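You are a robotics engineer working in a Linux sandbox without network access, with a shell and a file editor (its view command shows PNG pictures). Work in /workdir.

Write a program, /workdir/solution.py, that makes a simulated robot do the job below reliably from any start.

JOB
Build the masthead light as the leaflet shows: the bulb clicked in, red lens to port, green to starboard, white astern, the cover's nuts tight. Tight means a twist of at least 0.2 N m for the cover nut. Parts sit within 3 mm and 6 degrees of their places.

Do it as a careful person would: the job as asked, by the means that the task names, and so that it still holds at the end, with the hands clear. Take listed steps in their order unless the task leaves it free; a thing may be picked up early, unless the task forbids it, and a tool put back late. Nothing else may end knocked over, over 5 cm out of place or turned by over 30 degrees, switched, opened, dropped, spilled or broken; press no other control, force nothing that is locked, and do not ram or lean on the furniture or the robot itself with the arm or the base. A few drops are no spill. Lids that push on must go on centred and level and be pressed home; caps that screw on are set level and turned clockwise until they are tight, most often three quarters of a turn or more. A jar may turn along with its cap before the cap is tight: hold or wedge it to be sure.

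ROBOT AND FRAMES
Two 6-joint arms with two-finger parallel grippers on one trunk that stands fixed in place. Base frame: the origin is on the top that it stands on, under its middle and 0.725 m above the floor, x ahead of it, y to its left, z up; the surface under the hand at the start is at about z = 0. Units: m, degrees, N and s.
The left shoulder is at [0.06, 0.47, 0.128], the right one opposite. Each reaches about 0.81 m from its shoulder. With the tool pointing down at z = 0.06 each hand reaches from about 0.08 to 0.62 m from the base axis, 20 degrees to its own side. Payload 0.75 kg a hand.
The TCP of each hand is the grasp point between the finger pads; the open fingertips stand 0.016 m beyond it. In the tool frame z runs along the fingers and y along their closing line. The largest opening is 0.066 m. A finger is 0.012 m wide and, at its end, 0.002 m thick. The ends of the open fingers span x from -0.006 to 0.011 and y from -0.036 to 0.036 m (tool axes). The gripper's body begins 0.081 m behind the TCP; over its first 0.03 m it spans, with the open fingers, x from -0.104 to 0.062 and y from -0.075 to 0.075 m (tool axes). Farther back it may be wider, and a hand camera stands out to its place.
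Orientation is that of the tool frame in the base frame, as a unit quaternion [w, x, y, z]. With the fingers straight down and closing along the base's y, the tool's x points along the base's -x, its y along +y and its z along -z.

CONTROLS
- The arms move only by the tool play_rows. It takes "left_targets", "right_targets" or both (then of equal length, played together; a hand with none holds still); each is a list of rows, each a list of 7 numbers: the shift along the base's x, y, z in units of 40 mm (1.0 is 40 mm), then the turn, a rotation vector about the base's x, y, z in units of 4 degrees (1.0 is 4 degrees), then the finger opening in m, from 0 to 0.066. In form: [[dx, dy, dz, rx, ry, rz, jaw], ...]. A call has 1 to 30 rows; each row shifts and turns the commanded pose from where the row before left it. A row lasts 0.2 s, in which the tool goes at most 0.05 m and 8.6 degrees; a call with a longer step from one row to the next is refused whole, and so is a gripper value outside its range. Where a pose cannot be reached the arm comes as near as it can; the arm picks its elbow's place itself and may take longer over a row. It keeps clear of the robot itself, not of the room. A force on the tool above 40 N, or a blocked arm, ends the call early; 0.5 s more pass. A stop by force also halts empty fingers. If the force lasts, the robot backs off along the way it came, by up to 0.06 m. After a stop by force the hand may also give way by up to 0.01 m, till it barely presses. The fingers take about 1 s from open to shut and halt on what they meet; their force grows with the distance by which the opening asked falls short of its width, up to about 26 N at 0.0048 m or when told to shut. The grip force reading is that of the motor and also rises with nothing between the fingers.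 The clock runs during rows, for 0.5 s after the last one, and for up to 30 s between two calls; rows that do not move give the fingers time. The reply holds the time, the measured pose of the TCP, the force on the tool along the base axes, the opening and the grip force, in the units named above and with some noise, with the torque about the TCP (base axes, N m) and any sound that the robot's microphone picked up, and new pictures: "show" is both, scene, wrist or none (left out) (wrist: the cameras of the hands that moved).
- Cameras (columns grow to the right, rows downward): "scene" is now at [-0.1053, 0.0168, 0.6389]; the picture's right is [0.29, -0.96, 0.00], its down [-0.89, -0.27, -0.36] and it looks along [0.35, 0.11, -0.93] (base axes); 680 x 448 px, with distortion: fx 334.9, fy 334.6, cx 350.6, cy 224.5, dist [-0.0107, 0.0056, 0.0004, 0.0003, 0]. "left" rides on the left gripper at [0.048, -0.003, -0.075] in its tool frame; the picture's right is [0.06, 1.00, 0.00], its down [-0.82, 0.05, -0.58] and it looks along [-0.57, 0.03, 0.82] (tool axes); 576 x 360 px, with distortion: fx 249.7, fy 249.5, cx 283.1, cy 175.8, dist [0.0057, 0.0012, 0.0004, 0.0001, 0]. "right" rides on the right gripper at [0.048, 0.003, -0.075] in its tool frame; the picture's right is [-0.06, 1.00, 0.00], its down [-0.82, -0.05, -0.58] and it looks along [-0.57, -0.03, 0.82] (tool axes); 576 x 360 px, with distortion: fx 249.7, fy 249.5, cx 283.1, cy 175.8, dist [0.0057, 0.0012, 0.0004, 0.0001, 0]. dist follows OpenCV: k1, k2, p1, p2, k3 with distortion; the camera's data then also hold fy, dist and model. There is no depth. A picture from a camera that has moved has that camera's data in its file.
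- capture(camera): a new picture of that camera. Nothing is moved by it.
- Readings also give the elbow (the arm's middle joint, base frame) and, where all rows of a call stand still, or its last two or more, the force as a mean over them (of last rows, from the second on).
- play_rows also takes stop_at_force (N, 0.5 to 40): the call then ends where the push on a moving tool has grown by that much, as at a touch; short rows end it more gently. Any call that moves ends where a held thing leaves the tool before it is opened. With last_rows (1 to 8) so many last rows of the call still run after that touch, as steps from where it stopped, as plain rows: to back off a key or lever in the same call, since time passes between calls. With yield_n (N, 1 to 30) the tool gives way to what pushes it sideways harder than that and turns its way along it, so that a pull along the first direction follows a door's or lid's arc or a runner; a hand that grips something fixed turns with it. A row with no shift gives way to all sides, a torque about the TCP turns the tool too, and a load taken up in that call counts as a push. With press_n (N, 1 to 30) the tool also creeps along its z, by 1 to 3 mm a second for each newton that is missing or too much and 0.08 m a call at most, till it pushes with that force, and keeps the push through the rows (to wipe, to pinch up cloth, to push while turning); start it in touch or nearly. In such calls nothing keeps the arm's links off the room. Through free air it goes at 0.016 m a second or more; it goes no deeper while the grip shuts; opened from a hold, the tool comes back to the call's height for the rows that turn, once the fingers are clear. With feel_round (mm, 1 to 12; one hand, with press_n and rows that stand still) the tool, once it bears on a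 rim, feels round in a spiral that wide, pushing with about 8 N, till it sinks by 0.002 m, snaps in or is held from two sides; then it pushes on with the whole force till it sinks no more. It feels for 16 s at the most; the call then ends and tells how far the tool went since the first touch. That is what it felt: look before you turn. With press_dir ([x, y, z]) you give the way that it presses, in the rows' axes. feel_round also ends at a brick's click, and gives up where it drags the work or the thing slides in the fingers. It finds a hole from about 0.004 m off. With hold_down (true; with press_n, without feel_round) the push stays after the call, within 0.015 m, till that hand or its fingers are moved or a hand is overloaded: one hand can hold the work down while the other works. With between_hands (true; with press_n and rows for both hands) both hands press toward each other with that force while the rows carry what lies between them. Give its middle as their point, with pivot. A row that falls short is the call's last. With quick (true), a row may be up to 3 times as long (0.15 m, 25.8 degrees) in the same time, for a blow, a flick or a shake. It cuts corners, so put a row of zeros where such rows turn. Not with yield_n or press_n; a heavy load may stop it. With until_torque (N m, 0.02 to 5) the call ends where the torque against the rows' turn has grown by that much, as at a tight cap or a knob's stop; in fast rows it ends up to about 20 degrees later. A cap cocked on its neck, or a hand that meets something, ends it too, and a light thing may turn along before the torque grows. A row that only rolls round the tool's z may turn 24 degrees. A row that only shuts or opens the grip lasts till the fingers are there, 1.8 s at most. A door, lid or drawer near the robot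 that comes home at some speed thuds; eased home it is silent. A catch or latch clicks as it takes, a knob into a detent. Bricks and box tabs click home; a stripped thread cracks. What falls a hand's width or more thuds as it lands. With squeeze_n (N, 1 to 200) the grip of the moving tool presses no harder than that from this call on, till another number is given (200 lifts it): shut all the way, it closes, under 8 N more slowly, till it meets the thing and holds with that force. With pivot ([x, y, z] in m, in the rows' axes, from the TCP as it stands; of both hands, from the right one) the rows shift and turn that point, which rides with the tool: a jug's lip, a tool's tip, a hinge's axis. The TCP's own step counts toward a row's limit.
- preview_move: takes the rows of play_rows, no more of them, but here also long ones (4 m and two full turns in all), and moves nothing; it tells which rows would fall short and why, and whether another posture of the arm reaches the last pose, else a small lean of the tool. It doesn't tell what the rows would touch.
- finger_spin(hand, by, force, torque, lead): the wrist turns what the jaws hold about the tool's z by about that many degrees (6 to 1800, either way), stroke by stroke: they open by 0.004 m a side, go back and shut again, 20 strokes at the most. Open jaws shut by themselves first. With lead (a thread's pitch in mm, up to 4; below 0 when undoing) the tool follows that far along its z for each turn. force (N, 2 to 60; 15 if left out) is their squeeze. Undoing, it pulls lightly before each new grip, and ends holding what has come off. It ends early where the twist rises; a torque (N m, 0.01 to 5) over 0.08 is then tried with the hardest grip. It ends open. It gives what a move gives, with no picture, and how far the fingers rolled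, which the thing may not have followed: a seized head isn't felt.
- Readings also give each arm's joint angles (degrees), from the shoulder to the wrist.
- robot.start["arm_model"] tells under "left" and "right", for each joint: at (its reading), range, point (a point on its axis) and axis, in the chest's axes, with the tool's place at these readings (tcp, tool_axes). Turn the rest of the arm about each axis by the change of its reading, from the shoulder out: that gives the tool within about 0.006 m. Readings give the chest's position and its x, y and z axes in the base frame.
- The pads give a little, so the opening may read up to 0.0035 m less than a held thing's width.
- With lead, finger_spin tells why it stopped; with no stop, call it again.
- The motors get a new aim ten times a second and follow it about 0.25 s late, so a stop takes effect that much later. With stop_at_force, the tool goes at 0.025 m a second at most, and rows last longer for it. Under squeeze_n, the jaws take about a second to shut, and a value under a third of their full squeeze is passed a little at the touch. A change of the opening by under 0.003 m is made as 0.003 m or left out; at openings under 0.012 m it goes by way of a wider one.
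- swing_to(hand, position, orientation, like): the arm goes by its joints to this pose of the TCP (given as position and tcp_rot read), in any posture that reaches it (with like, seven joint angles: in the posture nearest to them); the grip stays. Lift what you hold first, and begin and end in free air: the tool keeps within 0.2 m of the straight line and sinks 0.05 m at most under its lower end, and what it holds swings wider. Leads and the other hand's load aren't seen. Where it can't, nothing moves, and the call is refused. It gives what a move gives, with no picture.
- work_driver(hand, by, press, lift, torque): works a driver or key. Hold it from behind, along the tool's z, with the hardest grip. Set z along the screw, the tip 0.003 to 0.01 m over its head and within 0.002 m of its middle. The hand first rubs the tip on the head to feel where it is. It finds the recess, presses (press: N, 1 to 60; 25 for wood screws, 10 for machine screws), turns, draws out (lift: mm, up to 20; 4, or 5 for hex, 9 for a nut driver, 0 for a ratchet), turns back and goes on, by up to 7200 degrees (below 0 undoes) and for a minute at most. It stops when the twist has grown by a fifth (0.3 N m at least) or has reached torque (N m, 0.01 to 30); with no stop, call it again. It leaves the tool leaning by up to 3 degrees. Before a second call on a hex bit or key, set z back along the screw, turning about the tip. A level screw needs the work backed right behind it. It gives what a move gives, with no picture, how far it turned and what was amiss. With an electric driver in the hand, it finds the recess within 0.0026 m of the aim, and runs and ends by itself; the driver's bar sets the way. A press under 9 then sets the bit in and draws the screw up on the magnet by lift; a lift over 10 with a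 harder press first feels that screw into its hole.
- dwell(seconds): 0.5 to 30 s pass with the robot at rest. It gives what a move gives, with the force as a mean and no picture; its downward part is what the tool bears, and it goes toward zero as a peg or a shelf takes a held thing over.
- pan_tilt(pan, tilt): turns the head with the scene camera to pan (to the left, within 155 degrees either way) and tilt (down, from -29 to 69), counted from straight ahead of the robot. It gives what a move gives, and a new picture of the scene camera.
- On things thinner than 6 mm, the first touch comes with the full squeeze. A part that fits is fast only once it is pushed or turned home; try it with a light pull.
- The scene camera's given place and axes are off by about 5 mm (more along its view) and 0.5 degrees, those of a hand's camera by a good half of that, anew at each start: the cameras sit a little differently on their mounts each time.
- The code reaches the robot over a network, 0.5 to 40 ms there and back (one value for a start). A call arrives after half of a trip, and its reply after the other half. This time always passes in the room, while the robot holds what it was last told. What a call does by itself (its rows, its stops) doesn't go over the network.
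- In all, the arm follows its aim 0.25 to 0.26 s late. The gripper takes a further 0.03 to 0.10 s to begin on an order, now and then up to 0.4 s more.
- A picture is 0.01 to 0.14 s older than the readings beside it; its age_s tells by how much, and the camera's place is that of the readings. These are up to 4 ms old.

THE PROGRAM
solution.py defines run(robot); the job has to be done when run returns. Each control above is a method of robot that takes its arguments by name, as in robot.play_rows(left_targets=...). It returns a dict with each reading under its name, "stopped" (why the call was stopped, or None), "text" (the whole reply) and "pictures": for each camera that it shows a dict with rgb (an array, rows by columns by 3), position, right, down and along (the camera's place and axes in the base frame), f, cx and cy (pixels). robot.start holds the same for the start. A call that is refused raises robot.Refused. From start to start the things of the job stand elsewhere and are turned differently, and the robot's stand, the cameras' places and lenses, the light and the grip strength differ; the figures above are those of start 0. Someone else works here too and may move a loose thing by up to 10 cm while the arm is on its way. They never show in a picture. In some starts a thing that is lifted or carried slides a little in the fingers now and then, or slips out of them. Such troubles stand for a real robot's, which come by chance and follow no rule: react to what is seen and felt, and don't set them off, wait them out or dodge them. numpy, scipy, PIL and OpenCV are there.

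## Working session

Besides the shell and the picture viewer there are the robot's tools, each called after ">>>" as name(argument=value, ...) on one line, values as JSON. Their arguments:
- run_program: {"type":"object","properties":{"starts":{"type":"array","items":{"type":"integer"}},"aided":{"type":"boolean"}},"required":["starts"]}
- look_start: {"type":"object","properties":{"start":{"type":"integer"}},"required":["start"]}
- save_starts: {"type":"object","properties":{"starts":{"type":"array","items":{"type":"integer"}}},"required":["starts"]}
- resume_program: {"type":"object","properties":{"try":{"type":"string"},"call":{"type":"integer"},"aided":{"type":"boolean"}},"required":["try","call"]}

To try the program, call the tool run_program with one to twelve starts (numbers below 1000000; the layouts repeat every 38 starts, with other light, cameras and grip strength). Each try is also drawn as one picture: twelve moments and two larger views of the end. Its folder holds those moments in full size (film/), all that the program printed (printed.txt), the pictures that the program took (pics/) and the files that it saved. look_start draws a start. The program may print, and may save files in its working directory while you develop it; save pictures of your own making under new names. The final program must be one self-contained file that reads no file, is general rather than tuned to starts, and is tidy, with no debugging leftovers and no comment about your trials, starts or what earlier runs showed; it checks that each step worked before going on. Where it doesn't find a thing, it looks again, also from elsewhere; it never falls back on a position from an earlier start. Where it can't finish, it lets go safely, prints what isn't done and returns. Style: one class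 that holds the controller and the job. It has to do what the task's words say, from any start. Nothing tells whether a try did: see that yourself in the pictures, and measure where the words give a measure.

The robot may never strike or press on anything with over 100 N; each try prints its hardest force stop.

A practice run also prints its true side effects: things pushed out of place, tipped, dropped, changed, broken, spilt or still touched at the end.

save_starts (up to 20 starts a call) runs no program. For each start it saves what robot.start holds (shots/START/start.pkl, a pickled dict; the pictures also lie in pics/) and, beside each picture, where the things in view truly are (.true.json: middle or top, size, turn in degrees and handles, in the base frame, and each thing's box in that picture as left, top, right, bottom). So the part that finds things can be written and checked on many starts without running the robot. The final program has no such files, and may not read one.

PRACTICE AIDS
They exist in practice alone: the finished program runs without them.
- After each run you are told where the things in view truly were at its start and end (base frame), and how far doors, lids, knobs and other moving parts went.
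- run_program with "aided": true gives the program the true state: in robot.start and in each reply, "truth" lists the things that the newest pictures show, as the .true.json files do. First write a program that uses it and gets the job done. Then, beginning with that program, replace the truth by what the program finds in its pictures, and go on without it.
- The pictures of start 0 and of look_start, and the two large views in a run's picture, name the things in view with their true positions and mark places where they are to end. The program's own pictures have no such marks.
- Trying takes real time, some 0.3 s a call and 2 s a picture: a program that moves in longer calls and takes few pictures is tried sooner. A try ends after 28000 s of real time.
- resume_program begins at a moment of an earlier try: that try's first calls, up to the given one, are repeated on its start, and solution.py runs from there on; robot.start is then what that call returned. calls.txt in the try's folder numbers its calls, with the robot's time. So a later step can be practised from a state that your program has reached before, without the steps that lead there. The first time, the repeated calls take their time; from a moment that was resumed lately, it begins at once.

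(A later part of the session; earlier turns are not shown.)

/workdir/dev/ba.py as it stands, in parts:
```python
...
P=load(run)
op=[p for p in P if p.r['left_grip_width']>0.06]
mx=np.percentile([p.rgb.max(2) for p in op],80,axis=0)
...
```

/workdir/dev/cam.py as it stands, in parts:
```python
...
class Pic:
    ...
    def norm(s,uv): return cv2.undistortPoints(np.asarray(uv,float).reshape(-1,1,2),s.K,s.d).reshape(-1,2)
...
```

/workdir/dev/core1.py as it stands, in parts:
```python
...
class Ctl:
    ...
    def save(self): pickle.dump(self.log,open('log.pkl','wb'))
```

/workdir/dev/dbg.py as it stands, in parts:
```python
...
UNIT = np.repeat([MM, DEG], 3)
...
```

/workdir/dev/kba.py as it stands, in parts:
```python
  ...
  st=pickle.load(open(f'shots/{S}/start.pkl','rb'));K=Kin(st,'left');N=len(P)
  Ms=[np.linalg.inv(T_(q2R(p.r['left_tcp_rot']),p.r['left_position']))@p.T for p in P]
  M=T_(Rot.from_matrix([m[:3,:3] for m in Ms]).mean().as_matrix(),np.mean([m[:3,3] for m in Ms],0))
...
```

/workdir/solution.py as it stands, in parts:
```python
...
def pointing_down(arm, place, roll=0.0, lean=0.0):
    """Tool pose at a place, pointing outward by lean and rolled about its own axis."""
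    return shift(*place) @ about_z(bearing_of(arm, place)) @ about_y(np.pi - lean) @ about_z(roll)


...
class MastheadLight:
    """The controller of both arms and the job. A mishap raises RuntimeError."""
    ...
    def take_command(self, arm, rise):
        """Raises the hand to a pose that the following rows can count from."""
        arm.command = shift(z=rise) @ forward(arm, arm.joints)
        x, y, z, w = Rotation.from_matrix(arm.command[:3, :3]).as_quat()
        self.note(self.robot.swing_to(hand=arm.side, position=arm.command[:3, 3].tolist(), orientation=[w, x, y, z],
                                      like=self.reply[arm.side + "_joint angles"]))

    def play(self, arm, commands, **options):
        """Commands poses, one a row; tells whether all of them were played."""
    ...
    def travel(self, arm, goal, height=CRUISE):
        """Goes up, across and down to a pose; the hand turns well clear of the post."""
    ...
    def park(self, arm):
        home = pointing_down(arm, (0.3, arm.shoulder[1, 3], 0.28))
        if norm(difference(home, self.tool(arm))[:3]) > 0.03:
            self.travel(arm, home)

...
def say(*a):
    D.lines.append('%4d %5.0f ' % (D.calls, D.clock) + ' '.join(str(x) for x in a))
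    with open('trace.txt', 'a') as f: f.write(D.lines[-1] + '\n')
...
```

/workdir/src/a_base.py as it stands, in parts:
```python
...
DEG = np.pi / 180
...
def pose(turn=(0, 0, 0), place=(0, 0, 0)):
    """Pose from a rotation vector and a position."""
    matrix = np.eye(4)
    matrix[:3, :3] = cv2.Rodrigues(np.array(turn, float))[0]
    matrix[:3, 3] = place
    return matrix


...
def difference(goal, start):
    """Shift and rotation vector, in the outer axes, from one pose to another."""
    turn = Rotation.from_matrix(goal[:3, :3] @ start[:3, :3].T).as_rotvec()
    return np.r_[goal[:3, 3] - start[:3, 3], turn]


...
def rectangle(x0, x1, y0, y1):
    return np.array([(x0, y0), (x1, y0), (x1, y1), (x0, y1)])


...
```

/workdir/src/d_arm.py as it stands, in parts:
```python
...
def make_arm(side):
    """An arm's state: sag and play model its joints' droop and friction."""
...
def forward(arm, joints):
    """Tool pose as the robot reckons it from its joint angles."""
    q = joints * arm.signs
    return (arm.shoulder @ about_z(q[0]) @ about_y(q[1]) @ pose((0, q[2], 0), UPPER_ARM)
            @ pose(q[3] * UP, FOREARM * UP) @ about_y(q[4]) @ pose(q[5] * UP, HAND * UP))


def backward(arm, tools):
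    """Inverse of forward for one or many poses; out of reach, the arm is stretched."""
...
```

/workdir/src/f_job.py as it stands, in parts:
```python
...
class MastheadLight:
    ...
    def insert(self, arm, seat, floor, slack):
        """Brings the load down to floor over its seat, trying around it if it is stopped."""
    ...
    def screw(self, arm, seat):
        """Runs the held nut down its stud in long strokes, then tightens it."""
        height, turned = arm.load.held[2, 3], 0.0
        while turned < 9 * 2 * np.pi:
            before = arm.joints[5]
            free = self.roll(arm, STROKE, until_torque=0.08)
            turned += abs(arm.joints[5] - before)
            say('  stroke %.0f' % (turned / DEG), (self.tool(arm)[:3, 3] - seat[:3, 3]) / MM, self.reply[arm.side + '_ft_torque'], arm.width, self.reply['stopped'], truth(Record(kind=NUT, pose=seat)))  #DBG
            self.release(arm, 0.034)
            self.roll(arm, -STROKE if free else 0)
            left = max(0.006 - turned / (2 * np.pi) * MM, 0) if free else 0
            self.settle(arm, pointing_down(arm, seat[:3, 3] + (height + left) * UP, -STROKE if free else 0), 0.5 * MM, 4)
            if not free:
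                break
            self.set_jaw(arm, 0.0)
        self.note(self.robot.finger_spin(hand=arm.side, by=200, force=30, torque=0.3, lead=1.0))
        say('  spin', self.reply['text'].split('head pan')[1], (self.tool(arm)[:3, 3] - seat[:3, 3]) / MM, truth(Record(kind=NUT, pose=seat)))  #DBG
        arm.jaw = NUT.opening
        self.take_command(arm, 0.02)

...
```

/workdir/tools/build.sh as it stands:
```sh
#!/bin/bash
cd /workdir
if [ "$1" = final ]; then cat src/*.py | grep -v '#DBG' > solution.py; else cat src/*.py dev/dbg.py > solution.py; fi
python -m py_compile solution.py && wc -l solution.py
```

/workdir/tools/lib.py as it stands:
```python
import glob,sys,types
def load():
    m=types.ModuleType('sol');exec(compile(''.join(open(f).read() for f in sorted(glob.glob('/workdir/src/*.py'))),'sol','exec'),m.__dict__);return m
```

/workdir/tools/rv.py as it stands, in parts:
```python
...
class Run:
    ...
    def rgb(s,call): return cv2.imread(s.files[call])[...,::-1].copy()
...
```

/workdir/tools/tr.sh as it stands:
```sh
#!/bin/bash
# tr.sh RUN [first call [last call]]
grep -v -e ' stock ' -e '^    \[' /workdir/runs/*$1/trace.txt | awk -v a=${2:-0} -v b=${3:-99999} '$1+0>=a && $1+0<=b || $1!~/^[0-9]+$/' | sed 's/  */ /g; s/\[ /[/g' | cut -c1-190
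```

```bash
cd /workdir; tools/tr.sh 013_start1 85 200 | cut -c1-150; echo; tools/tr.sh 013_start2 395 480 | cut -c1-150; python tools/rv.py 013_start1 85 200
```

```text
 85 118 inspect red lens score 0.83 support 0.43 rest 0 (235.9 507.1 0.0 y75.5 t0.0) T [238, 504, 25] y73.0 t0 foot 0.0
 88 121 settle 3 [-0.12 -0.51 -0.18] [-0.13 0.03 0.02]
 89 121 inspect red lens score 0.83 support 0.53 rest 0 (238.1 507.6 0.0 y73.6 t0.0) T [238, 504, 25] y73.0 t0 foot 0.0
 94 126 settle 4 [0.16 -0.1 -0.24] [-0.06 0.07 -0.06]
 95 128 grip 0.0032 [-0.07 -0.23 0.34 0.07 0.05 0.06]
 99 134 load support 0.65 [1.43 0.83 -0.07 -0.63 1.32 0.93] (399.4 132.7 141.9 y54.9 t1.9) T [398, 130, 166] y50.0 t1 foot 0.141
 103 138 settle 4 [0.87 -0.35 -1.71] [0.26 -0.09 0.12]
 104 138 load support 0.50 [1.17 -0. -0.25 -0.16 0.16 -1.32] (399.7 131.9 124.2 y57.0 t0.2) T [399, 129, 149] y51.0 t1 foot 0.123
 110 145 settle 6 [-2.31 -1.5 0.05] [0.1 0.32 -0.47]
 111 146 lower [2.45 1.58 10.82 -0.33 -0.27 0.26] want 7.3 [2.5, 3.2, 11.1] 
 112 148 lower [3.98 0.58 9.56 -0.49 -0.79 0.67] want 3.7 [6.4, -0.9, 13.1] 
 114 148 load support 0.34 [-1.56 -0.43 -0.33 -0.01 -0.6 -2.15] (407.1 129.4 69.1 y58.7 t1.7) T [405, 128, 95] y52.0 t8 foot 0.065
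 120 154 settle 6 [-1.57 -2.29 0.23] [-0.17 -0.09 -0.49]
 121 155 lower [1.9 2.22 8.97 -0.05 -0.2 0.55] want 7.3 [2.8, 4.9, 11.0] 
 122 156 lower [3.05 1.29 7.76 -0.3 -0.6 0.49] want 3.7 [6.7, 2.5, 12.5] 
 124 157 load support 0.62 [1.49 0.78 0.05 -0.48 0.11 0.66] (401.6 134.1 62.9 y55.4 t0.7) T [400, 131, 89] y50.0 t2 foot 0.062
 130 163 settle 6 [-0.65 -2.01 0.79] [-0.15 0.07 -0.1 ]
 131 164 lower [3.15 1.17 9.45 -0.35 -0.49 0.52] want 7.3 [0.6, 9.9, 5.6] 
 132 165 lower [4.58 -4.2 7.59 -1.68 -1.24 0.53] want 3.7 [1.8, 8.5, 2.8] 
 133 167 lower [4.66 -4.47 7.44 -1.61 -1.39 0.39] want 0.0 [9.5, -0.4, 8.9] 
 135 168 load support 0.35 [-0.51 0.2 0.07 -0.17 -0.27 -0.03] (410.5 118.7 68.7 y56.2 t3.8) T [408, 117, 95] y51.0 t5 foot 0.067
 141 175 settle 6 [11.49 11.87 0.23] [0.58 -0.27 1.47]
 142 176 lower [-11.83 -12.69 7.44 -0.37 -0.19 -2.27] want 7.3 [-2.9, -0.4, 2.9] 
 143 178 lower [-11.52 -12.79 6.94 -0.37 -0.2 -2.27] want 3.7 [0.5, -4.3, 9.0] 
 144 180 lower [-9.32 -13.11 5.26 -0.92 -0.75 -2.18] want 0.0 [-2.4, -0.5, 7.6] 
 146 181 load support 0.37 [0.93 -0.46 0.07 0.26 0.2 0.24] (383.2 112.2 63.2 y51.5 t1.0) T [382, 110, 89] y45.0 t3 foot 0.063
 152 190 settle 6 [11.07 10.97 -0.2 ] [0.33 -0.13 1.59]
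 153 192 lower [-9.95 -11.06 7.16 -0.23 0.07 -1.76] want 7.3 [-6.1, -3.9, 2.3] 
 154 194 lower [-8.93 -10.93 5.43 -0.28 -0.13 -1.25] want 3.7 [-2.5, -5.6, 4.5] 
 155 195 lower [-8.64 -11.38 5.08 -0.26 -0.41 -1.85] want 0.0 [1.9, -11.1, 13.9] 
 157 196 load support 0.34 [0.06 -0.01 0.28 0.12 -0.83 1.01] (388.9 120.0 62.2 y52.6 t1.0) T [388, 117, 88] y48.0 t4 foot 0.061
 163 204 settle 6 [6.29 7.83 -1.2 ] [0.11 0.22 1.32]
 164 205 lower [-6.25 -7.92 7.94 -0.86 0.01 -0.86] want 7.3 [1.0, -13.3, 6.0] 
 165 207 lower [-6.49 -7.82 6.98 -0.6 0.06 -0.76] want 3.7 [-3.9, -9.7, 5.1] 
 166 208 lower [-5.96 -7.68 6.67 -0.83 -0.26 -1.19] want 0.0 [-2.3, -12.6, 16.6] 
 168 209 load support 0.39 [0.1 -0.07 -0.04 0.06 0.53 -0.02] (394.1 122.6 60.7 y54.7 t0.5) T [394, 120, 87] y52.0 t3 foot 0.061
 174 216 settle 6 [6.1 6.38 -0.21] [0.18 0.02 1.26]
 175 217 lower [-6.1 -6.28 10.61 -0.17 -0.01 -0.99] want 7.3 [-11.5, -9.1, 5.7] 
 176 219 lower [-5.99 -6.59 8.41 -0.16 -0.02 -1.11] want 3.7 [-8.5, -12.6, 9.0] 
 178 220 load support 0.54 [0.41 -0.36 -0.19 0.17 0.37 -1.19] (394.1 123.5 61.5 y56.0 t0.5) T [395, 120, 88] y51.0 t1 foot 0.062
 184 229 settle 6 [-13.91 -13.86 -0.27] [-0.37 0.46 -0.89]
 185 231 lower [12.25 11.71 6.03 0.16 -0.09 1.61] want 7.3 [3.1, -2.2, 5.8] 
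 186 233 lower [16.6 16.7 4.31 0.21 -0.27 2.12] want 3.7 [4.2, -0.8, -0.5] 
 187 236 lower [16.31 16.6 -0.09 0.22 -0.28 2.18] want 0.0 [3.1, 0.9, 3.7] 
 188 236 pushed [15.39 16.68 -1.08 0.27 -0.18 2.05] [3.3, -1.4, 3.6] 
 193 241 seated support 0.52 [0.81 0.35 0.45 0.02 0.44 0.74] T [428, 194, 13] y-106.0 t101 foot 0.0
 197 246 leg green lens left cost 0.13 grasp (482.2 243.6 44.0 y170.0 t180.0) stop None
 200 253 inspect green lens score 0.80 support 0.50 rest 0 (469.7 241.7 0.0 y99.5 t0.0) T [477, 240, 25] y87.0 t0 foot 0.0
 200 253 leg green lens left cost 0.15 grasp (471.9 242.1 44.0 y-170.5 t180.0) stop None

 395 544 settle 1 [-0.07 -0.09 -1.46] [0.19 0.15 -0.03]
 397 551 stroke 1504 [0.16 0.29 27.56] [-0.15, -0.06, 0.06] 0.0232 None T [370, 50, 120] y-70.0 t0 foot 0.108
 403 560 settle 4 [-0.08 1.31 0.5 ] [0.03 0.14 0.04]
 405 567 stroke 1806 [1.36 -0.31 24.19] [0.11, 0.04, 0.07] 0.0232 None T [370, 50, 119] y-10.0 t0 foot 0.107
 408 573 settle 1 [-0.26 -0.19 0.16] [0.05 -0.19 0.29]
 410 579 stroke 2050 [0.06 -0.11 24.48] [-0.02, 0.08, -0.12] 0.0232 stopped in row 13 (left hand): the torque grew by the amount asked; the commanded 
 416 586 settle 4 [1.51 1.02 -2.24] [-0.17 0.22 -0.32]
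 417 600 STOPPED the twist at the wrist rose to the torque asked for
 417 600 spin , tilt: [5.0, 63.0]
fingers rolled: 11.0
strokes: 2
stopped: the twist at the wrist rose to the torque asked for [0.36 1.09 19.41] T [371, 50, 118] y93.0 t0 foot 0.107
 421 603 seated support 0.84 [-0.04 -0.2 -0.06 -0.18 -0.07 0.02] T [371, 50, 118] y93.0 t0 foot 0.107
 425 609 leg nut right cost 2.05 grasp (128.0 -154.0 23.0 y-100.0 t180.0) stop (140.0 20.0 0.0 y0.0 t0.0)
 428 615 inspect nut score 0.92 support 0.83 rest 0 (128.2 -154.8 0.0 y0.0 t0.0) T [131, -161, 12] y-81.0 t0 foot 0.0
 429 616 settle 1 [-0.18 -0.62 -0.82] [-0.33 0.21 0.09]
 430 616 inspect nut score 0.92 support 0.90 rest 0 (127.9 -155.2 0.0 y0.0 t0.0) T [131, -161, 12] y-81.0 t0 foot 0.0
 436 622 settle 5 [-0.58 0.35 -0.22] [0.16 -0.12 -0.01]
 437 624 grip 0.0236 [1.17 0.89 0.15 0.07 0.4 -0.01]
 443 631 load support 0.79 [-0.84 -0.52 0.67 -0.04 0.4 0.03] (141.3 21.4 64.0 y-0.3 t0.2) T [145, 15, 76] y-82.0 t0 foot 0.065
 444 632 settle 1 [-0.29 0.62 0.67] [0.22 0.02 -0.02]
 445 633 put [0.17 -1.18 -0.86 -0.14 0.03 0.04]
 451 642 leg nut left cost 0.00 grasp (140.0 20.0 23.0 y100.0 t180.0) stop None
 455 649 inspect nut score 0.92 support 0.87 rest 0 (138.7 17.5 0.0 y0.0 t0.0) T [144, 12, 12] y-81.0 t0 foot 0.0
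 458 652 settle 3 [1.85 -5.84 8.5 ] [-0.77 -0.28 0.07]
 459 652 inspect nut score 0.92 support 0.80 rest 0 (138.8 17.4 0.0 y0.0 t0.0) T [144, 12, 12] y-81.0 t0 foot 0.0
 465 659 settle 5 [0.42 -0.03 1.04] [-0.14 -0.07 -0.07]
 466 661 grip 0.0237 [0.34 0.51 -0.74 -0.04 -0.15 0.07]
 468 664 HEARD thud
 468 664 STOPPED stopped in row 6 (left hand): the held thing left the tool; the commanded pose is now the measured one
 468 664 MISHAP stopped in row 6 (left hand): the held thing left the tool; the commanded pose is now the measured one
 472 670 leg nut left cost 0.00 grasp (150.0 6.0 23.0 y100.0 t180.0) stop None
 476 677 inspect nut score 0.60 support 0.39 rest 0 (151.9 7.6 0.0 y0.0 t0.0) T [163, 4, 11] y-92.0 t66 foot -0.01
 476 677 MISHAP the nut is not where it was seen
 476 677 enough
 476 677 cpu 45.223986906
```

View /workdir/view/m.png

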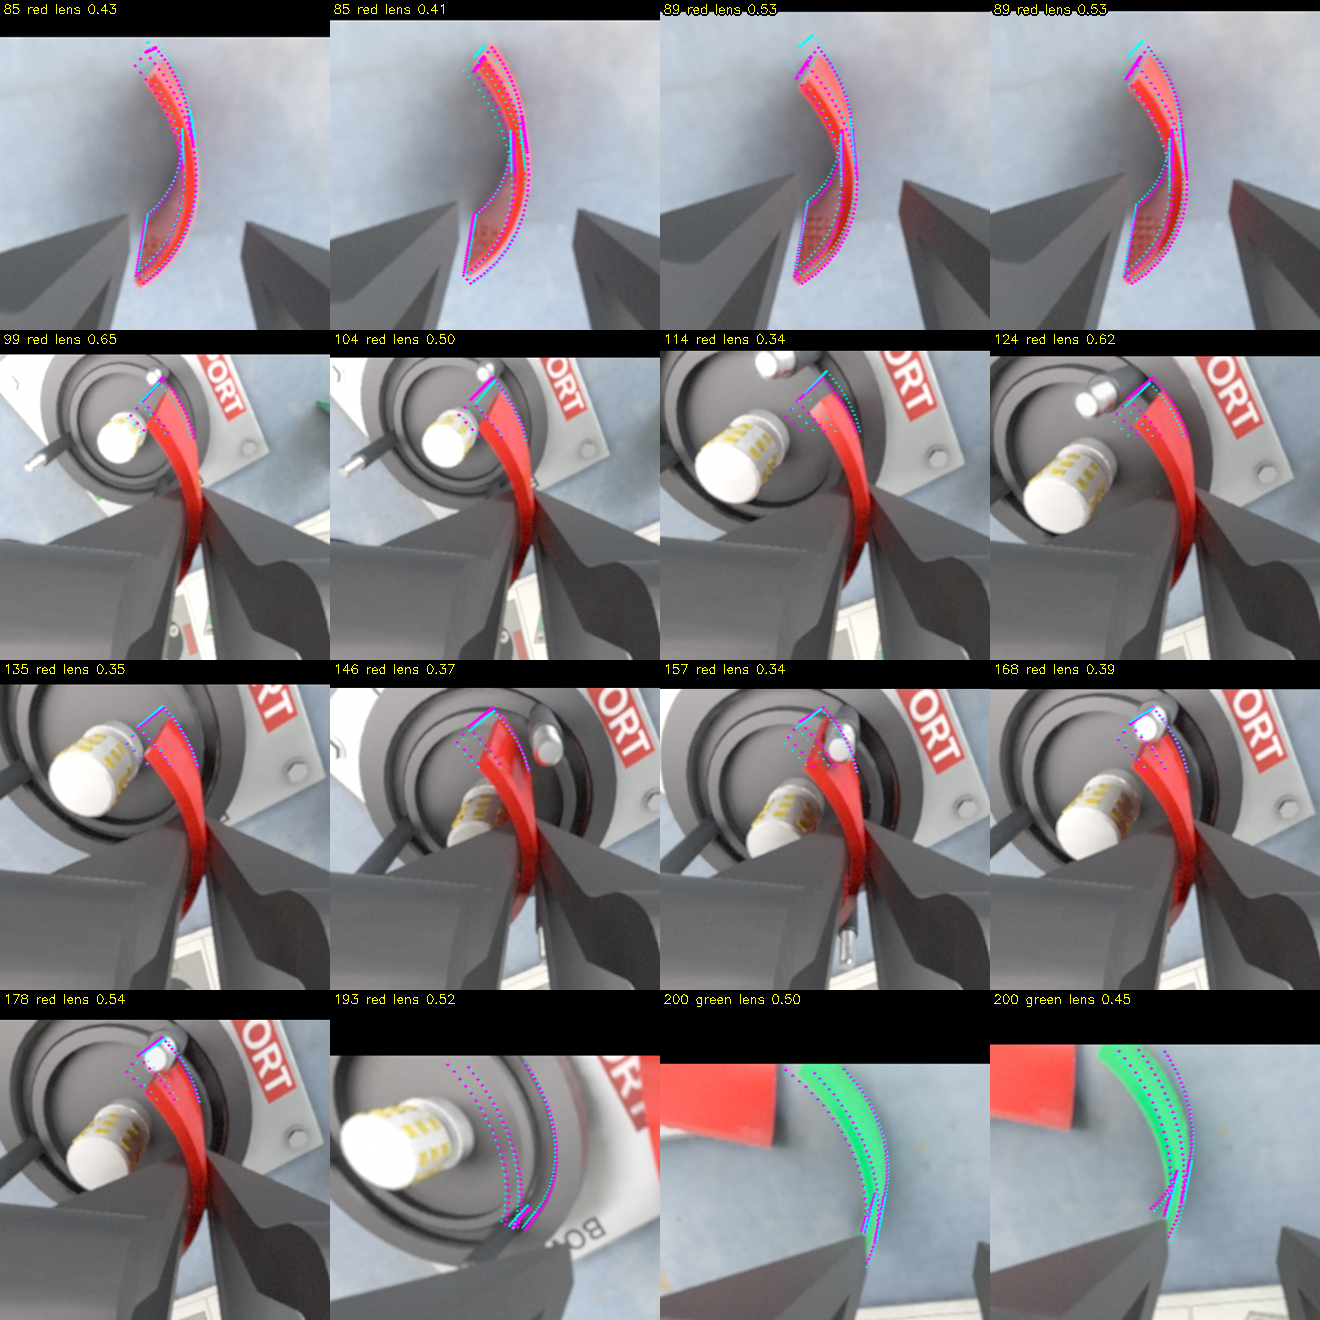

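```bash
cd /workdir; cat tools/fing.py; python - <<'E'
import sys;sys.path.insert(0,'tools')
from rv import *
r=Run('013_start2')
for i in list(range(454,462))+[466,467,468,469]:
    n,kw,x=r.log[i-1]
    print(i,n,x.get('clock'),x.get('left_position'),x.get('left_ft_force'),x.get('left_grip_width'),len(kw.get('left_targets',[])),x['text'].split('head pan')[-1][20:220].replace('\n',' | ').split('truth')[0] if n!='capture' else '')
for name,c in (('013_start1',193),('013_start0',100),('013_start2',100)):
    r=Run(name);c=min(r.files,key=lambda k:abs(k-c));g=r.rgb(c).mean(2)
    d=abs(g[:,4:]-g[:,:-4]);y,x=np.unravel_index(d.argmax(),d.shape);print(c,g[y,x-4:x+9].round())
E
```

```text
import sys;sys.path.insert(0,'tools')
from old import *
from scipy.optimize import least_squares
D=[]
for s in range(40):
    for h in('left','right'):
        a,st=newarm(s,h);p=pic(st['pictures'][h]);p.pose=np.eye(4);p.width=st[h+'_grip_width'];D.append([a.camera,[p]])
a,st=newarm(0)
for p in pics('010_start0',a): p.pose=np.eye(4);p.arm=None;D[0][1].append(p)
a,st=newarm(38)
for p in pics('005_start38',a):
    if p.width<.06: p.pose=np.eye(4);p.arm=None;D[76][1].append(p)
print([p.width for p in D[0][1]+D[76][1]],set(d[1][0].width for d in D))
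def E(m,w):
    one=np.array([[(m[0],m[1],14),(m[2],m[3],-20)],[(m[4],m[5],14),(m[6],m[7],-35)],[(7,m[8],m[9]),(-2,m[8],m[9])]])*MM+(0,w/2,0)
    return np.r_[one,one*(1,-1,1)]
m=np.array([9,2,24,16,-4,0,-25,0,0,16.])
p=D[0][1][0];T0=inv(D[0][0]@nudge(np.r_[np.array([-.8,.4,0])*MM,np.array([.53,-.3,-.23])*DEG]))
H=[(0,.066,250,149),(0,.066,0,205),(0,.004,348,155),(0,.004,210,210),(1,.066,256,177),(1,.066,141,450),(1,.004,352,183),(1,.004,306,450),(4,.066,458,188),(4,.066,545,450),(3,.066,468,163),(3,.066,720,247)]
def r0(x):
    o=[]
    for j,w,u,v in H:
        c=apply(T0,E(x,w)[(j+3)%6]);l=np.cross(*c);o.append((l[:2]@((np.array([u,v])/1.25-p.centre)/p.focal)+l[2])/norm(l[:2])*250)
    return np.r_[o,(x-m)/10]
m=least_squares(r0,m).x;print(m,r0(m))
W=[inv(d[0]) for d in D];doubt=np.r_[[2*MM]*3,[.3*DEG]*3]
for it in range(4):
    obs=[];sup=[]
    for k,(C,P) in enumerate(D):
        W[k],su=fit(P[:1],lambda eye:E(m,P[0].width),inv(C),doubt,14);sup.append(su)
        for p in P:
            for j,e in enumerate(E(m,p.width)):
                g,st_,_=edge_gaps(p,e[None],W[k],[2,2,1.5,1.5][it]);n=int(np.ceil(norm(e[1]-e[0])/.002));X=apply(W[k],e[0]+((np.arange(n)+.5)/n)[:,None]*(e[1]-e[0]));u=project(p,X[in_sight(p,X)])
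                if len(u)<3: continue
                nn=(u[-1]-u[0])[::-1]*(1,-1);nn/=norm(nn);u=(u+g[:,None]*nn)[st_>.9]
                if len(u)<3: continue
                K=np.array([[p.focal[0],0,p.centre[0]],[0,p.focal[1],p.centre[1]],[0,0,1]])
                r=cv2.undistortPoints(u[:,None],K,np.array(p.distortion,float))[:,0];obs+=[(k,j,p.width,*x) for x in r]
    O=np.array(obs);ki=O[:,0].astype(int);ji=O[:,1].astype(int)
    def res(x):
        e=E(x[:10],0)[ji];e[...,1]+=(np.where(ji<3,1,-1)*O[:,2]/2)[:,None]
        T=np.array([inv(d[0]@nudge(v*doubt)) for d,v in zip(D,x[10:].reshape(-1,6))])[ki];c=np.einsum('nij,npj->npi',T[:,:3,:3],e)+T[:,None,:3,3]
        l=np.cross(c[:,0],c[:,1]);return ((l[:,:2]*O[:,3:]).sum(1)+l[:,2])/norm(l[:,:2],axis=1)*250
    x=np.r_[m,np.zeros(6*len(D))]
    for tol in (10,10,3,1,.5,.4):
        r=res(x);J=np.zeros((len(r),len(x)))
        for i in range(10): J[:,i]=(res(x+1e-4*np.eye(len(x))[i])-r)/1e-4
        for i in range(6): d=np.zeros(len(x));d[10+i::6]=1e-4;J[np.arange(len(r)),10+6*ki+i]=(res(x+d)-r)/1e-4
        w=1/(1+(r/tol)**2)**2/.5**2;pr=np.r_[np.zeros(10),np.ones(len(x)-10)];x-=np.linalg.solve(J.T*w@J+np.diag(pr+np.r_[np.full(10,1e8 if tol>1 else 1e-3),np.zeros(len(x)-10)]),J.T@(w*r)+pr*x)
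    m=x[:10];v=x[10:].reshape(-1,6)*[2,2,2,.3,.3,.3];print(m,'%.3f'%np.median(abs(r)),np.percentile(sup,[0,10,50]))
print(v.std(0),abs(v).max(0),v[0],v[76],v[::2].mean(0),v[1::2].mean(0),sep='\n')

sys.path.insert(0,'tools');from mont import mont
ims=[]
for k in list(np.argsort(sup)[:4])+[0,76]:
    p=D[k][1][0];im=(255*(p.rgb[...,::-1]/255.)**.6).astype(np.uint8).copy()
    for e in project(p,apply(W[k],E(m,p.width))): cv2.line(im,*[tuple(int(v) for v in q) for q in np.round(e)],(0,0,255))
    ims.append(im)
mont(ims,'view/m.png',3,1)
454 play_rows 648.7 [0.141, 0.0157, 0.0849] [0.5, -1.4, 2.9] 0.0382 5 
455 capture None None None None 0 
456 play_rows 649.8 [0.1411, 0.0136, 0.0455] [0.7, -1.2, 3.8] 0.0382 2 
457 play_rows 650.7 [0.1411, 0.0152, 0.0453] [-2.5, 10.3, -0.6] 0.0382 2 
458 play_rows 651.6 [0.138, 0.0142, 0.0423] [-2.0, 10.2, -1.3] 0.0382 2 
459 capture None None None None 0 
460 play_rows 653.8 [0.1407, 0.013, 0.0176] [-1.1, 1.5, 8.2] 0.0382 5 
461 play_rows 655.1 [0.1384, 0.0118, 0.0204] [0.3, -0.5, -5.3] 0.0382 4 
466 play_rows 660.7 [0.1396, 0.0077, 0.0231] [-1.9, 9.4, -0.4] 0.0237 3 
467 play_rows 661.8 [0.1395, 0.0079, 0.0449] [0.2, 0.1, -5.8] 0.0237 3 
468 play_rows 664.1 [0.1397, 0.0094, 0.1919] [-0.6, 8.5, -3.5] 0.0 6 heard: thud | stopped in row 6 (left hand): the held thing left the tool; the commanded pose is now the measured one
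469 play_rows 665.6 [0.1397, 0.0091, 0.192] [0.3, 1.0, -1.2] 0.0379 3 
193 [ 20.  20.  22.  25.  36.  74. 142. 211. 254. 255. 255. 255. 254.]
100 [255. 255. 254. 254. 254. 210. 121.  43.  22.  25.  26.  25.  24.]
96 [ 31.  37.  43.  42.  34.  74. 255. 255. 255. 255. 255. 255. 254.]
```

```bash
cd /workdir; cat > tools/jm.py <<'E'
import sys;sys.path.insert(0,'/workdir/tools')
from rv import *
def told(x,h):
    w,a,b,c=x[h+'_tcp_rot'];return pose(Rotation.from_quat([a,b,c,w]).as_rotvec(),x[h+'_position'])
def seq(r,h='left'):
    a=make_arm(h);out=[];q0=backward(a,told(r.start,h));C=None
    for i,(n,kw,x) in enumerate(r.log):
        if n=='capture':continue
        q=backward(a,told(x,h))
        if n=='swing_to' and kw['hand']==h:
            w,u,v,z=kw['orientation'];C=pose(Rotation.from_quat([u,v,z,w]).as_rotvec(),kw['position'])
        elif h+'_targets' in kw:
            for row in kw[h+'_targets']:
                p=C[:3,3]+np.array(row[:3])*.04;C=pose(np.array(row[3:6])*4*DEG)@C;C[:3,3]=p
            if x['stopped']: C=told(x,h)
            else: out.append(Record(call=i+1,q=q,q0=q0,c=backward(a,C),lever=norm(told(x,h)[:2,3]-a.shoulder[:2,3]),f=x[h+'_ft_force'],rows=len(kw[h+'_targets']),w=x[h+'_grip_width'],z=x[h+'_position'][2]))
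        q0=q
    return out
if __name__=='__main__':
    from PIL import Image,ImageDraw
    names=sys.argv[1:];W,H=220,220
    im=Image.new('RGB',(W*6,H*len(names)),'white');d=ImageDraw.Draw(im)
    for k,nm in enumerate(names):
        s=seq(Run(nm))
        for j in range(6):
            d.rectangle([j*W,k*H,j*W+W,k*H+H],outline='black')
            sc=40 if j in(1,2) else 150
            for g in np.arange(-2.5,2.6,.5):
                if abs(g*sc)<H/2: d.line([j*W,k*H+H/2-g*sc,j*W+W,k*H+H/2-g*sc],fill='gray' if g==0 else '#ddd')
            for e in s:
                dq=(e.q-e.q0)[j]/DEG
                if abs(dq)<.04: continue
                x=j*W+(e.lever-.15)/.5*W;y=k*H+H/2-np.clip((e.q-e.c)[j]/DEG*sc,-H/2,H/2)
                d.ellipse([x-1.5,y-1.5,x+1.5,y+1.5],fill=('red' if dq>0 else 'blue') if abs(dq)<1.5 else ('orange' if dq>0 else 'cyan'))
    im.save('/workdir/view/m.png')
E
python tools/jm.py 013_start0 013_start1 013_start2; python - <<'E'
import sys;sys.path.insert(0,'/workdir/tools')
from jm import *
for e in seq(Run('013_start0')):
    if 199<=e.call<=213 or 339<=e.call<=347: print(e.call,e.rows,'dq',(e.q-e.q0)/DEG,'e',(e.q-e.c)/DEG)
E
```

```text
199 3 dq [-0.07  0.54  3.23  0.11 -3.69 -0.88] e [ 0.13  0.43 -0.44  0.01  0.38  0.13]
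200 2 dq [-0.01 -0.03  0.06 -0.   -0.03 -0.01] e [ 0.06  1.88 -0.47  0.09  0.11 -0.12]
201 2 dq [ 0.01 -0.24  0.26  0.02 -0.02  0.5 ] e [-0.12  1.84 -0.46  0.18 -0.05 -0.  ]
202 2 dq [ 0.37  0.09 -0.17 -0.18  0.26 -0.02] e [ 0.08  0.85 -0.29  0.09  0.05  0.42]
204 12 dq [  0.85   1.66   7.33   0.3  -11.33  -0.41] e [ 1.55 -0.54 -1.78  0.3   0.2  -0.6 ]
205 4 dq [-0.45  0.34  1.03 -0.04  0.55  0.7 ] e [ 1.29 -0.38 -0.93  0.44  0.27 -0.09]
206 3 dq [-0.82  0.32  0.66 -0.12 -0.   -0.14] e [ 0.96 -0.52 -0.43  0.55  0.71  0.22]
207 2 dq [ 0.09  0.52 -0.22 -0.3  -0.2   1.15] e [ 0.09 -0.17  0.5   0.38  0.78  1.09]
208 2 dq [ 0.25 -0.02 -0.23  0.23 -0.54 -1.12] e [0.17 1.95 0.5  0.11 0.33 0.39]
209 2 dq [-0.06 -0.28 -0.07  0.05  0.1  -0.07] e [ 0.93  1.95  0.15  0.5  -0.1   0.28]
210 3 dq [ 0.14  0.7   0.78 -0.25 -0.7   0.38] e [ 0.77  0.35 -0.15  0.37 -0.05  0.58]
211 2 dq [-0.17 -0.46  0.23  0.35 -0.22 -0.28] e [ 0.96  1.77 -0.33  0.34  0.37  0.36]
212 3 dq [ 0.11  0.63  0.13 -0.16 -0.48  0.16] e [ 0.55  0.05 -0.6   0.57  0.52  0.48]
213 2 dq [-0.04 -0.39  0.65  0.01 -0.63 -0.04] e [ 1.03  1.5  -0.23  0.55  0.07  0.47]
339 2 dq [-0.43 -1.29  2.01  0.92 -2.04 -0.55] e [ 0.19  2.25 -0.57  0.1   0.61  0.05]
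340 2 dq [ 0.05  0.74 -0.48 -0.34 -0.21 -0.07] e [-0.13  0.61  0.29  0.3   0.43 -0.05]
341 2 dq [-0.02 -0.68  0.09  0.1  -0.24 -0.11] e [-0.07  2.04  0.09  0.06 -0.03 -0.26]
342 2 dq [ 0.2   0.59 -0.16 -0.33  0.31  0.73] e [ 0.05  0.51  0.32  0.01 -0.05  0.25]
343 2 dq [-0.15  0.07  0.    0.37  0.1  -0.11] e [ 0.26  1.3  -0.53 -0.02  0.08  0.52]
344 2 dq [-0.01 -0.1   0.16 -0.01 -0.05 -0.5 ] e [ 0.09  1.95 -0.37  0.22  0.33  0.36]
345 3 dq [ 0.01  0.3   0.4  -0.27 -0.2  -0.05] e [ 0.07  0.68 -0.78  0.03  0.83  0.01]
346 2 dq [-0.06 -0.03  0.68  0.21 -0.8  -0.1 ] e [ 0.03  1.84 -0.61  0.01  0.65 -0.08]
347 2 dq [ 0.06 -0.06  0.09 -0.15 -0.23  0.08] e [-0.03  0.86  0.03  0.02  0.59 -0.  ]
```

View /workdir/view/m.png

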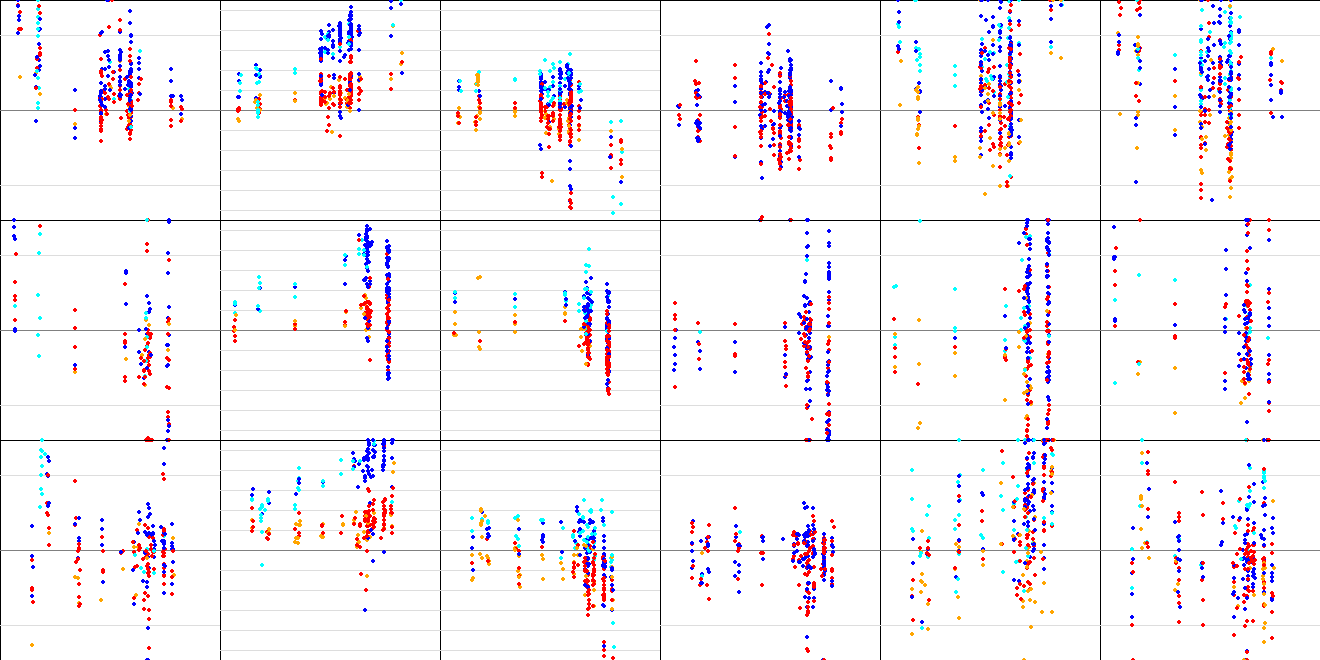

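```bash
cd /workdir; python - <<'E'
import sys;sys.path.insert(0,'/workdir/tools')
from jm import *
a=make_arm('left')
for nm in ('013_start0','013_start2'):
  r=Run(nm);print(nm)
  for e in seq(r):
    rows=np.array(r.log[e.call-1][1]['left_targets'])[:,:6]
    if e.z>.25 or (abs(rows).max()<1e-9 and e.z>.14): print(e.call,e.rows,'still' if abs(rows).max()<1e-9 else 'park ','dq',((e.q-e.q0)/DEG).clip(-9,9),'e',(e.q-e.c)/DEG,difference(forward(a,e.q),forward(a,e.c))/UNIT)
E
```

```text
013_start0
2 3 park  dq [-8.75  0.44  5.26  0.04 -7.   -8.61] e [ 0.14 -0.06  0.07 -0.24  0.4   0.27] [-1.76  0.21 -0.11  0.23  0.41  0.17]
8 3 still dq [ 0.02  0.09  0.04  0.   -0.02  0.02] e [ 0.17 -0.03  0.25 -0.24  0.3   0.29] [-1.76  0.11 -1.21  0.23  0.53  0.17]
34 30 park  dq [-9.  -9.   9.   0.2  9.   9. ] e [ 0.62 -0.02  0.88 -0.14 -0.04  0.37] [-2.46 -1.9  -4.34  0.23  0.8  -0.23]
35 3 park  dq [-5.56  0.63 -1.87  0.05  1.47  7.46] e [ 0.67  0.09  0.79 -0.11 -0.05  0.49] [-1.62 -2.44 -4.34  0.13  0.84 -0.17]
99 3 still dq [-0.    0.07 -0.22 -0.05  0.31  0.01] e [ 0.16  1.65  0.97 -0.17 -0.2   0.15] [ -1.55   1.37 -17.08   2.15   1.15  -0.02]
103 12 park  dq [-9.   -9.    9.   -0.69  8.58  1.57] e [ 0.21 -0.18  0.86 -0.21  0.12  0.18] [-3.09 -0.22 -3.52  0.2   0.8   0.01]
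138 3 still dq [ 0.02 -0.1  -0.56  0.03  0.5  -0.09] e [ 0.12  1.31  0.59 -0.05  0.13  0.31] [ -1.75   1.13 -12.26   1.65   1.19   0.18]
142 12 park  dq [-9.   -9.    9.    0.12  9.   -9.  ] e [ 0.5   0.88  0.73 -0.18  0.07  0.35] [ 0.3  -1.43 -7.27  0.17  1.69 -0.12]
175 3 still dq [ 0.    0.02 -0.61  0.    0.59  0.01] e [ 0.11  1.94  0.04 -0.12  0.38  0.05] [ -0.33  -0.34 -16.05   2.06   1.16  -0.06]
179 24 park  dq [-9.   -9.    9.   -0.4   6.76  9.  ] e [ 0.74 -0.07  0.81 -0.19 -0.07  0.44] [-2.02 -2.46 -3.75  0.2   0.67 -0.27]
217 3 still dq [ 0.01 -0.05 -0.21 -0.03  0.15  0.01] e [0.37 1.85 0.14 0.2  0.25 0.21] [ -2.89  -1.49 -13.45   1.87   1.24  -0.12]
221 15 park  dq [-9.  -9.   9.   0.7  9.  -9. ] e [ 0.54  0.    0.7  -0.06  0.15  0.41] [-2.31 -2.09 -3.42  0.07  0.86 -0.12]
313 3 still dq [ 0.01 -0.04 -0.14  0.    0.18  0.01] e [ 0.15  2.08  0.16 -0.16  0.16  0.12] [ -0.3   -0.59 -16.17   2.11   1.16  -0.05]
317 23 park  dq [-9.   -9.    9.   -0.07  9.    9.  ] e [ 0.58  0.2   0.63 -0.1   0.09  0.43] [-1.4  -2.07 -3.94  0.11  0.92 -0.14]
406 3 still dq [ 0.   -0.07 -0.37  0.    0.44 -0.  ] e [-0.01  0.68  0.38  0.04  0.28  0.12] [-1.4   1.8  -7.1   1.05  0.83  0.14]
407 3 still dq [ 0.    0.    0.02 -0.   -0.02  0.  ] e [-0.01  0.68  0.4   0.04  0.27  0.12] [-1.4   1.8  -7.2   1.05  0.83  0.14]
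411 27 park  dq [-9.   -9.    9.   -0.54  8.92  9.  ] e [ 0.26  0.67  0.88 -0.07 -0.16 -0.26] [ 0.06 -0.82 -7.14  0.03  1.38 -0.5 ]
520 3 still dq [ 0.02  0.11 -0.2  -0.08  0.23  0.03] e [ 0.04  0.59  0.64 -0.13 -0.01  0.04] [-0.9   2.1  -7.8   1.15  0.46 -0.01]
521 3 still dq [-0.03 -0.09  0.11  0.08 -0.16 -0.04] e [ 0.01  0.51  0.75 -0.06 -0.17  0.  ] [-0.9   2.   -7.7   0.98  0.46 -0.01]
525 16 park  dq [-9.   -9.    9.   -0.51  7.67  9.  ] e [ 0.05  0.12  0.78  0.13 -0.05 -0.04] [-1.55 -0.68 -4.35 -0.15  0.84 -0.11]
628 3 still dq [ 0.03  0.07 -0.16  0.03  0.21  0.02] e [ 0.05  0.9   0.8   0.01 -0.17 -0.03] [-1.8   2.1  -9.9   1.28  0.84 -0.08]
629 3 still dq [-0.07 -0.05  0.04  0.08 -0.13 -0.09] e [-0.02  0.85  0.84  0.09 -0.3  -0.12] [-1.5   2.   -9.8   1.11  0.84 -0.08]
633 15 park  dq [-9.   -9.    9.   -0.39  9.    9.  ] e [ 0.01 -0.03  0.87  0.1  -0.13 -0.01] [-1.93 -0.44 -4.2  -0.12  0.71 -0.04]
013_start2
2 4 park  dq [-4.61 -9.    9.    0.08 -2.35 -4.59] e [ 0.29  1.03 -0.11 -0.24 -0.04  0.3 ] [ 3.2  -0.39 -3.74  0.23  0.88  0.05]
8 3 still dq [0.02 0.02 0.01 0.   0.09 0.02] e [ 0.33  0.96  0.02 -0.24  0.01  0.34] [ 2.5  -0.59 -4.14  0.23  1.    0.05]
34 30 park  dq [-9.   -9.    9.    0.59  6.39  9.  ] e [ 0.64  1.01  0.84  0.01 -0.23  0.05] [ 0.57 -3.01 -8.86  0.27  1.59 -0.59]
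35 4 park  dq [-8.25 -0.96 -1.14 -0.13  2.08  9.  ] e [ 0.81  0.89  0.96 -0.16 -0.16  0.29] [ 0.47 -2.95 -8.84  0.2   1.69 -0.49]
77 3 still dq [-0.06 -0.18  0.06  0.15 -0.09 -0.12] e [ 0.03  2.46 -0.1   0.12  0.13 -0.19] [  0.38  -1.94 -20.91   2.03   1.43  -0.22]
81 14 park  dq [-9.   -9.    9.   -0.38  8.28  2.09] e [ 0.41  0.87  1.02  0.06 -0.2   0.34] [ 0.47 -1.95 -9.03 -0.03  1.69 -0.08]
104 25 park  dq [-9.   -9.   -2.32  1.95  9.    9.  ] e [ 0.37  0.45  0.79 -0.02 -0.22  0.01] [-0.15 -1.53 -6.01  0.05  1.02 -0.36]
170 3 still dq [-0.04 -0.17 -0.45  0.05  0.3  -0.02] e [ 0.1   2.08  0.13 -0.07  0.03  0.1 ] [  0.15  -1.23 -18.37   1.84   1.3   -0.  ]
174 13 park  dq [-9.   -9.    9.   -2.13 -0.95 -9.  ] e [ 1.11  1.12  0.33 -0.18 -0.48  0.91] [ 3.72 -4.21 -6.44  0.16  0.97 -0.16]
209 3 still dq [-0.02  0.18 -0.47  0.    0.3  -0.01] e [ 0.03  1.09 -0.68 -0.1   0.68 -0.06] [ 0.17 -0.07 -6.8   0.98  0.51 -0.07]
213 14 park  dq [-9.   -9.    9.    0.   -8.36 -9.  ] e [ 0.66  1.07  0.72 -0.31 -0.52  0.58] [ 2.85 -1.82 -8.29  0.31  1.27 -0.02]
250 3 still dq [-0.03  0.   -0.14  0.11  0.1  -0.04] e [-0.2   1.97  0.69  0.05 -0.24 -0.1 ] [  1.16   0.95 -20.05   2.13   1.15   0.09]
254 16 park  dq [-9.   -9.    9.    1.22  6.12  9.  ] e [ 0.5   0.89  0.63 -0.2  -0.01  0.36] [ 0.78 -1.49 -7.07  0.23  1.5  -0.11]
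338 3 still dq [ 0.03  0.04 -0.65 -0.    0.62  0.03] e [ 0.03  1.85  0.3  -0.12  0.35 -0.02] [ -0.33   0.74 -17.64   2.18   1.24  -0.06]
342 26 park  dq [-9.   -9.    9.    0.04  4.93  9.  ] e [ 0.67  0.72  0.97 -0.34 -0.28  0.14] [ 0.41 -1.66 -8.12  0.38  1.4  -0.46]
424 18 park  dq [-9.   -9.    9.   -1.11 -2.64  9.  ] e [ 0.62  0.8   0.67 -0.22 -0.02  0.35] [ 0.37 -1.86 -6.96  0.24  1.46 -0.23]
469 3 still dq [ 0.01  0.07 -0.12 -0.    0.06  0.01] e [ 0.01  0.07 -0.12 -0.    0.06  0.01] [-0.  -0.3  0.1 -0.  -0.  -0. ]
471 15 park  dq [-9.   -9.    9.   -0.59  8.09  4.9 ] e [ 0.56 -0.37 -0.2  -0.22  0.12  0.65] [-0.99 -1.64  2.62  0.18 -0.44  0.12]
```

```bash
cd /workdir; cat > dev/x1.py <<'E'

def experiment(self):
    arm=self.arms[0]
    self.take_command(arm,0.005); self.park(arm)
    self.travel(arm,pointing_down(arm,(0.33,0.1,0.17)))
    c0=backward(arm,arm.command)
    def go(cs,tag):
        self.play(arm,[forward(arm,c0+np.array(c)*DEG) for c in cs]); say(tag,np.array(cs[-1]),'e',(arm.joints-c0)/DEG-cs[-1])
    z=np.zeros(6)
    for i in range(4): go([z],'still')
    for j in (0,1,2,5):
        u=np.eye(6)[j]*(0.25 if j in (1,2) else 0.1)
        for k in list(range(1,7))+list(range(5,-5,-1))+[0]: go([u*k],'j%d'%j)
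    for i in range(6):
        u=np.array([3,-2,2,2,2,4.])*(-1)**(i//3)*.7
        go([u,2*u,u,z,z],'big')
        go([z]*5,'  still')
    for i in range(6):
        u=np.array([3,-2,2,2,2,4.])*(-1)**(i//3)*.7
        go([u,2*u,u,.6*u,.3*u,.15*u,.07*u,.03*u,z],'slow')
    for i in range(6):
        u=np.array([3,-2,2,2,2,4.])*(-1)**(i//3)*.7
        d=np.array([.6,1.6,1,.6,.8,.6])
        go([u,2*u,u,z]+[d*(-1)**k*(1-k/14) for k in range(15)],'dither')
MastheadLight.run=experiment
E
tools/build.sh; cat dev/x1.py >> solution.py
```

```text
1172 solution.py
```

>>> run_program(starts=[0], aided=true)

```text
start 0: the program ran to its end; ended at 116 s after 100 calls; force stops 0; side effects: none; picture: runs/014_start0/film.png
truly, at the start (base frame, m): red lens middle [0.094, 0.069, 0.025], turned 27.0 degrees; green lens middle [0.064, 0.22, 0.025], turned 53.0 degrees; white lens middle [0.244, 0.399, 0.025], turned 102.0 degrees; light cover middle [0.406, -0.097, 0.01], turned -91.0 degrees; led bulb middle [0.242, 0.307, 0.022], turned 91.0 degrees; cover nut middle [0.242, -0.129, 0.012], turned -42.0 degrees; cover nut middle [0.197, -0.256, 0.012], turned -164.0 degrees; cover nut middle [0.258, -0.065, 0.012], turned 110.0 degrees; leaflet middle [0.545, -0.62, 0.133], turned -90.0 degrees; bulb block middle [0.328, 0.42, 0.007], turned -90.0 degrees; catch pot middle [0.278, -0.58, 0.043], turned -90.0 degrees; liner cup middle [0.198, -0.42, 0.033], turned -90.0 degrees; leaflet middle [0.495, 0.232, 0.133], turned -90.0 degrees; pot lid middle [0.363, -0.78, 0.017], turned -90.0 degrees
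truly, at the end (base frame, m): red lens middle [0.094, 0.069, 0.025], turned 27.0 degrees; green lens middle [0.064, 0.22, 0.025], turned 53.0 degrees; white lens middle [0.244, 0.399, 0.025], turned 102.0 degrees; light cover middle [0.406, -0.097, 0.01], turned -91.0 degrees; led bulb middle [0.242, 0.307, 0.022], turned 91.0 degrees; cover nut middle [0.242, -0.129, 0.012], turned -42.0 degrees; cover nut middle [0.197, -0.256, 0.012], turned -164.0 degrees; cover nut middle [0.258, -0.065, 0.012], turned 110.0 degrees; leaflet middle [0.495, 0.232, 0.133], turned -90.0 degrees; leaflet middle [0.545, -0.62, 0.133], turned -90.0 degrees; catch pot middle [0.278, -0.58, 0.043], turned -90.0 degrees; liner cup middle [0.198, -0.42, 0.033], turned -90.0 degrees; bulb block middle [0.328, 0.42, 0.007], turned -90.0 degrees; pot lid middle [0.363, -0.78, 0.017], turned -90.0 degrees
```

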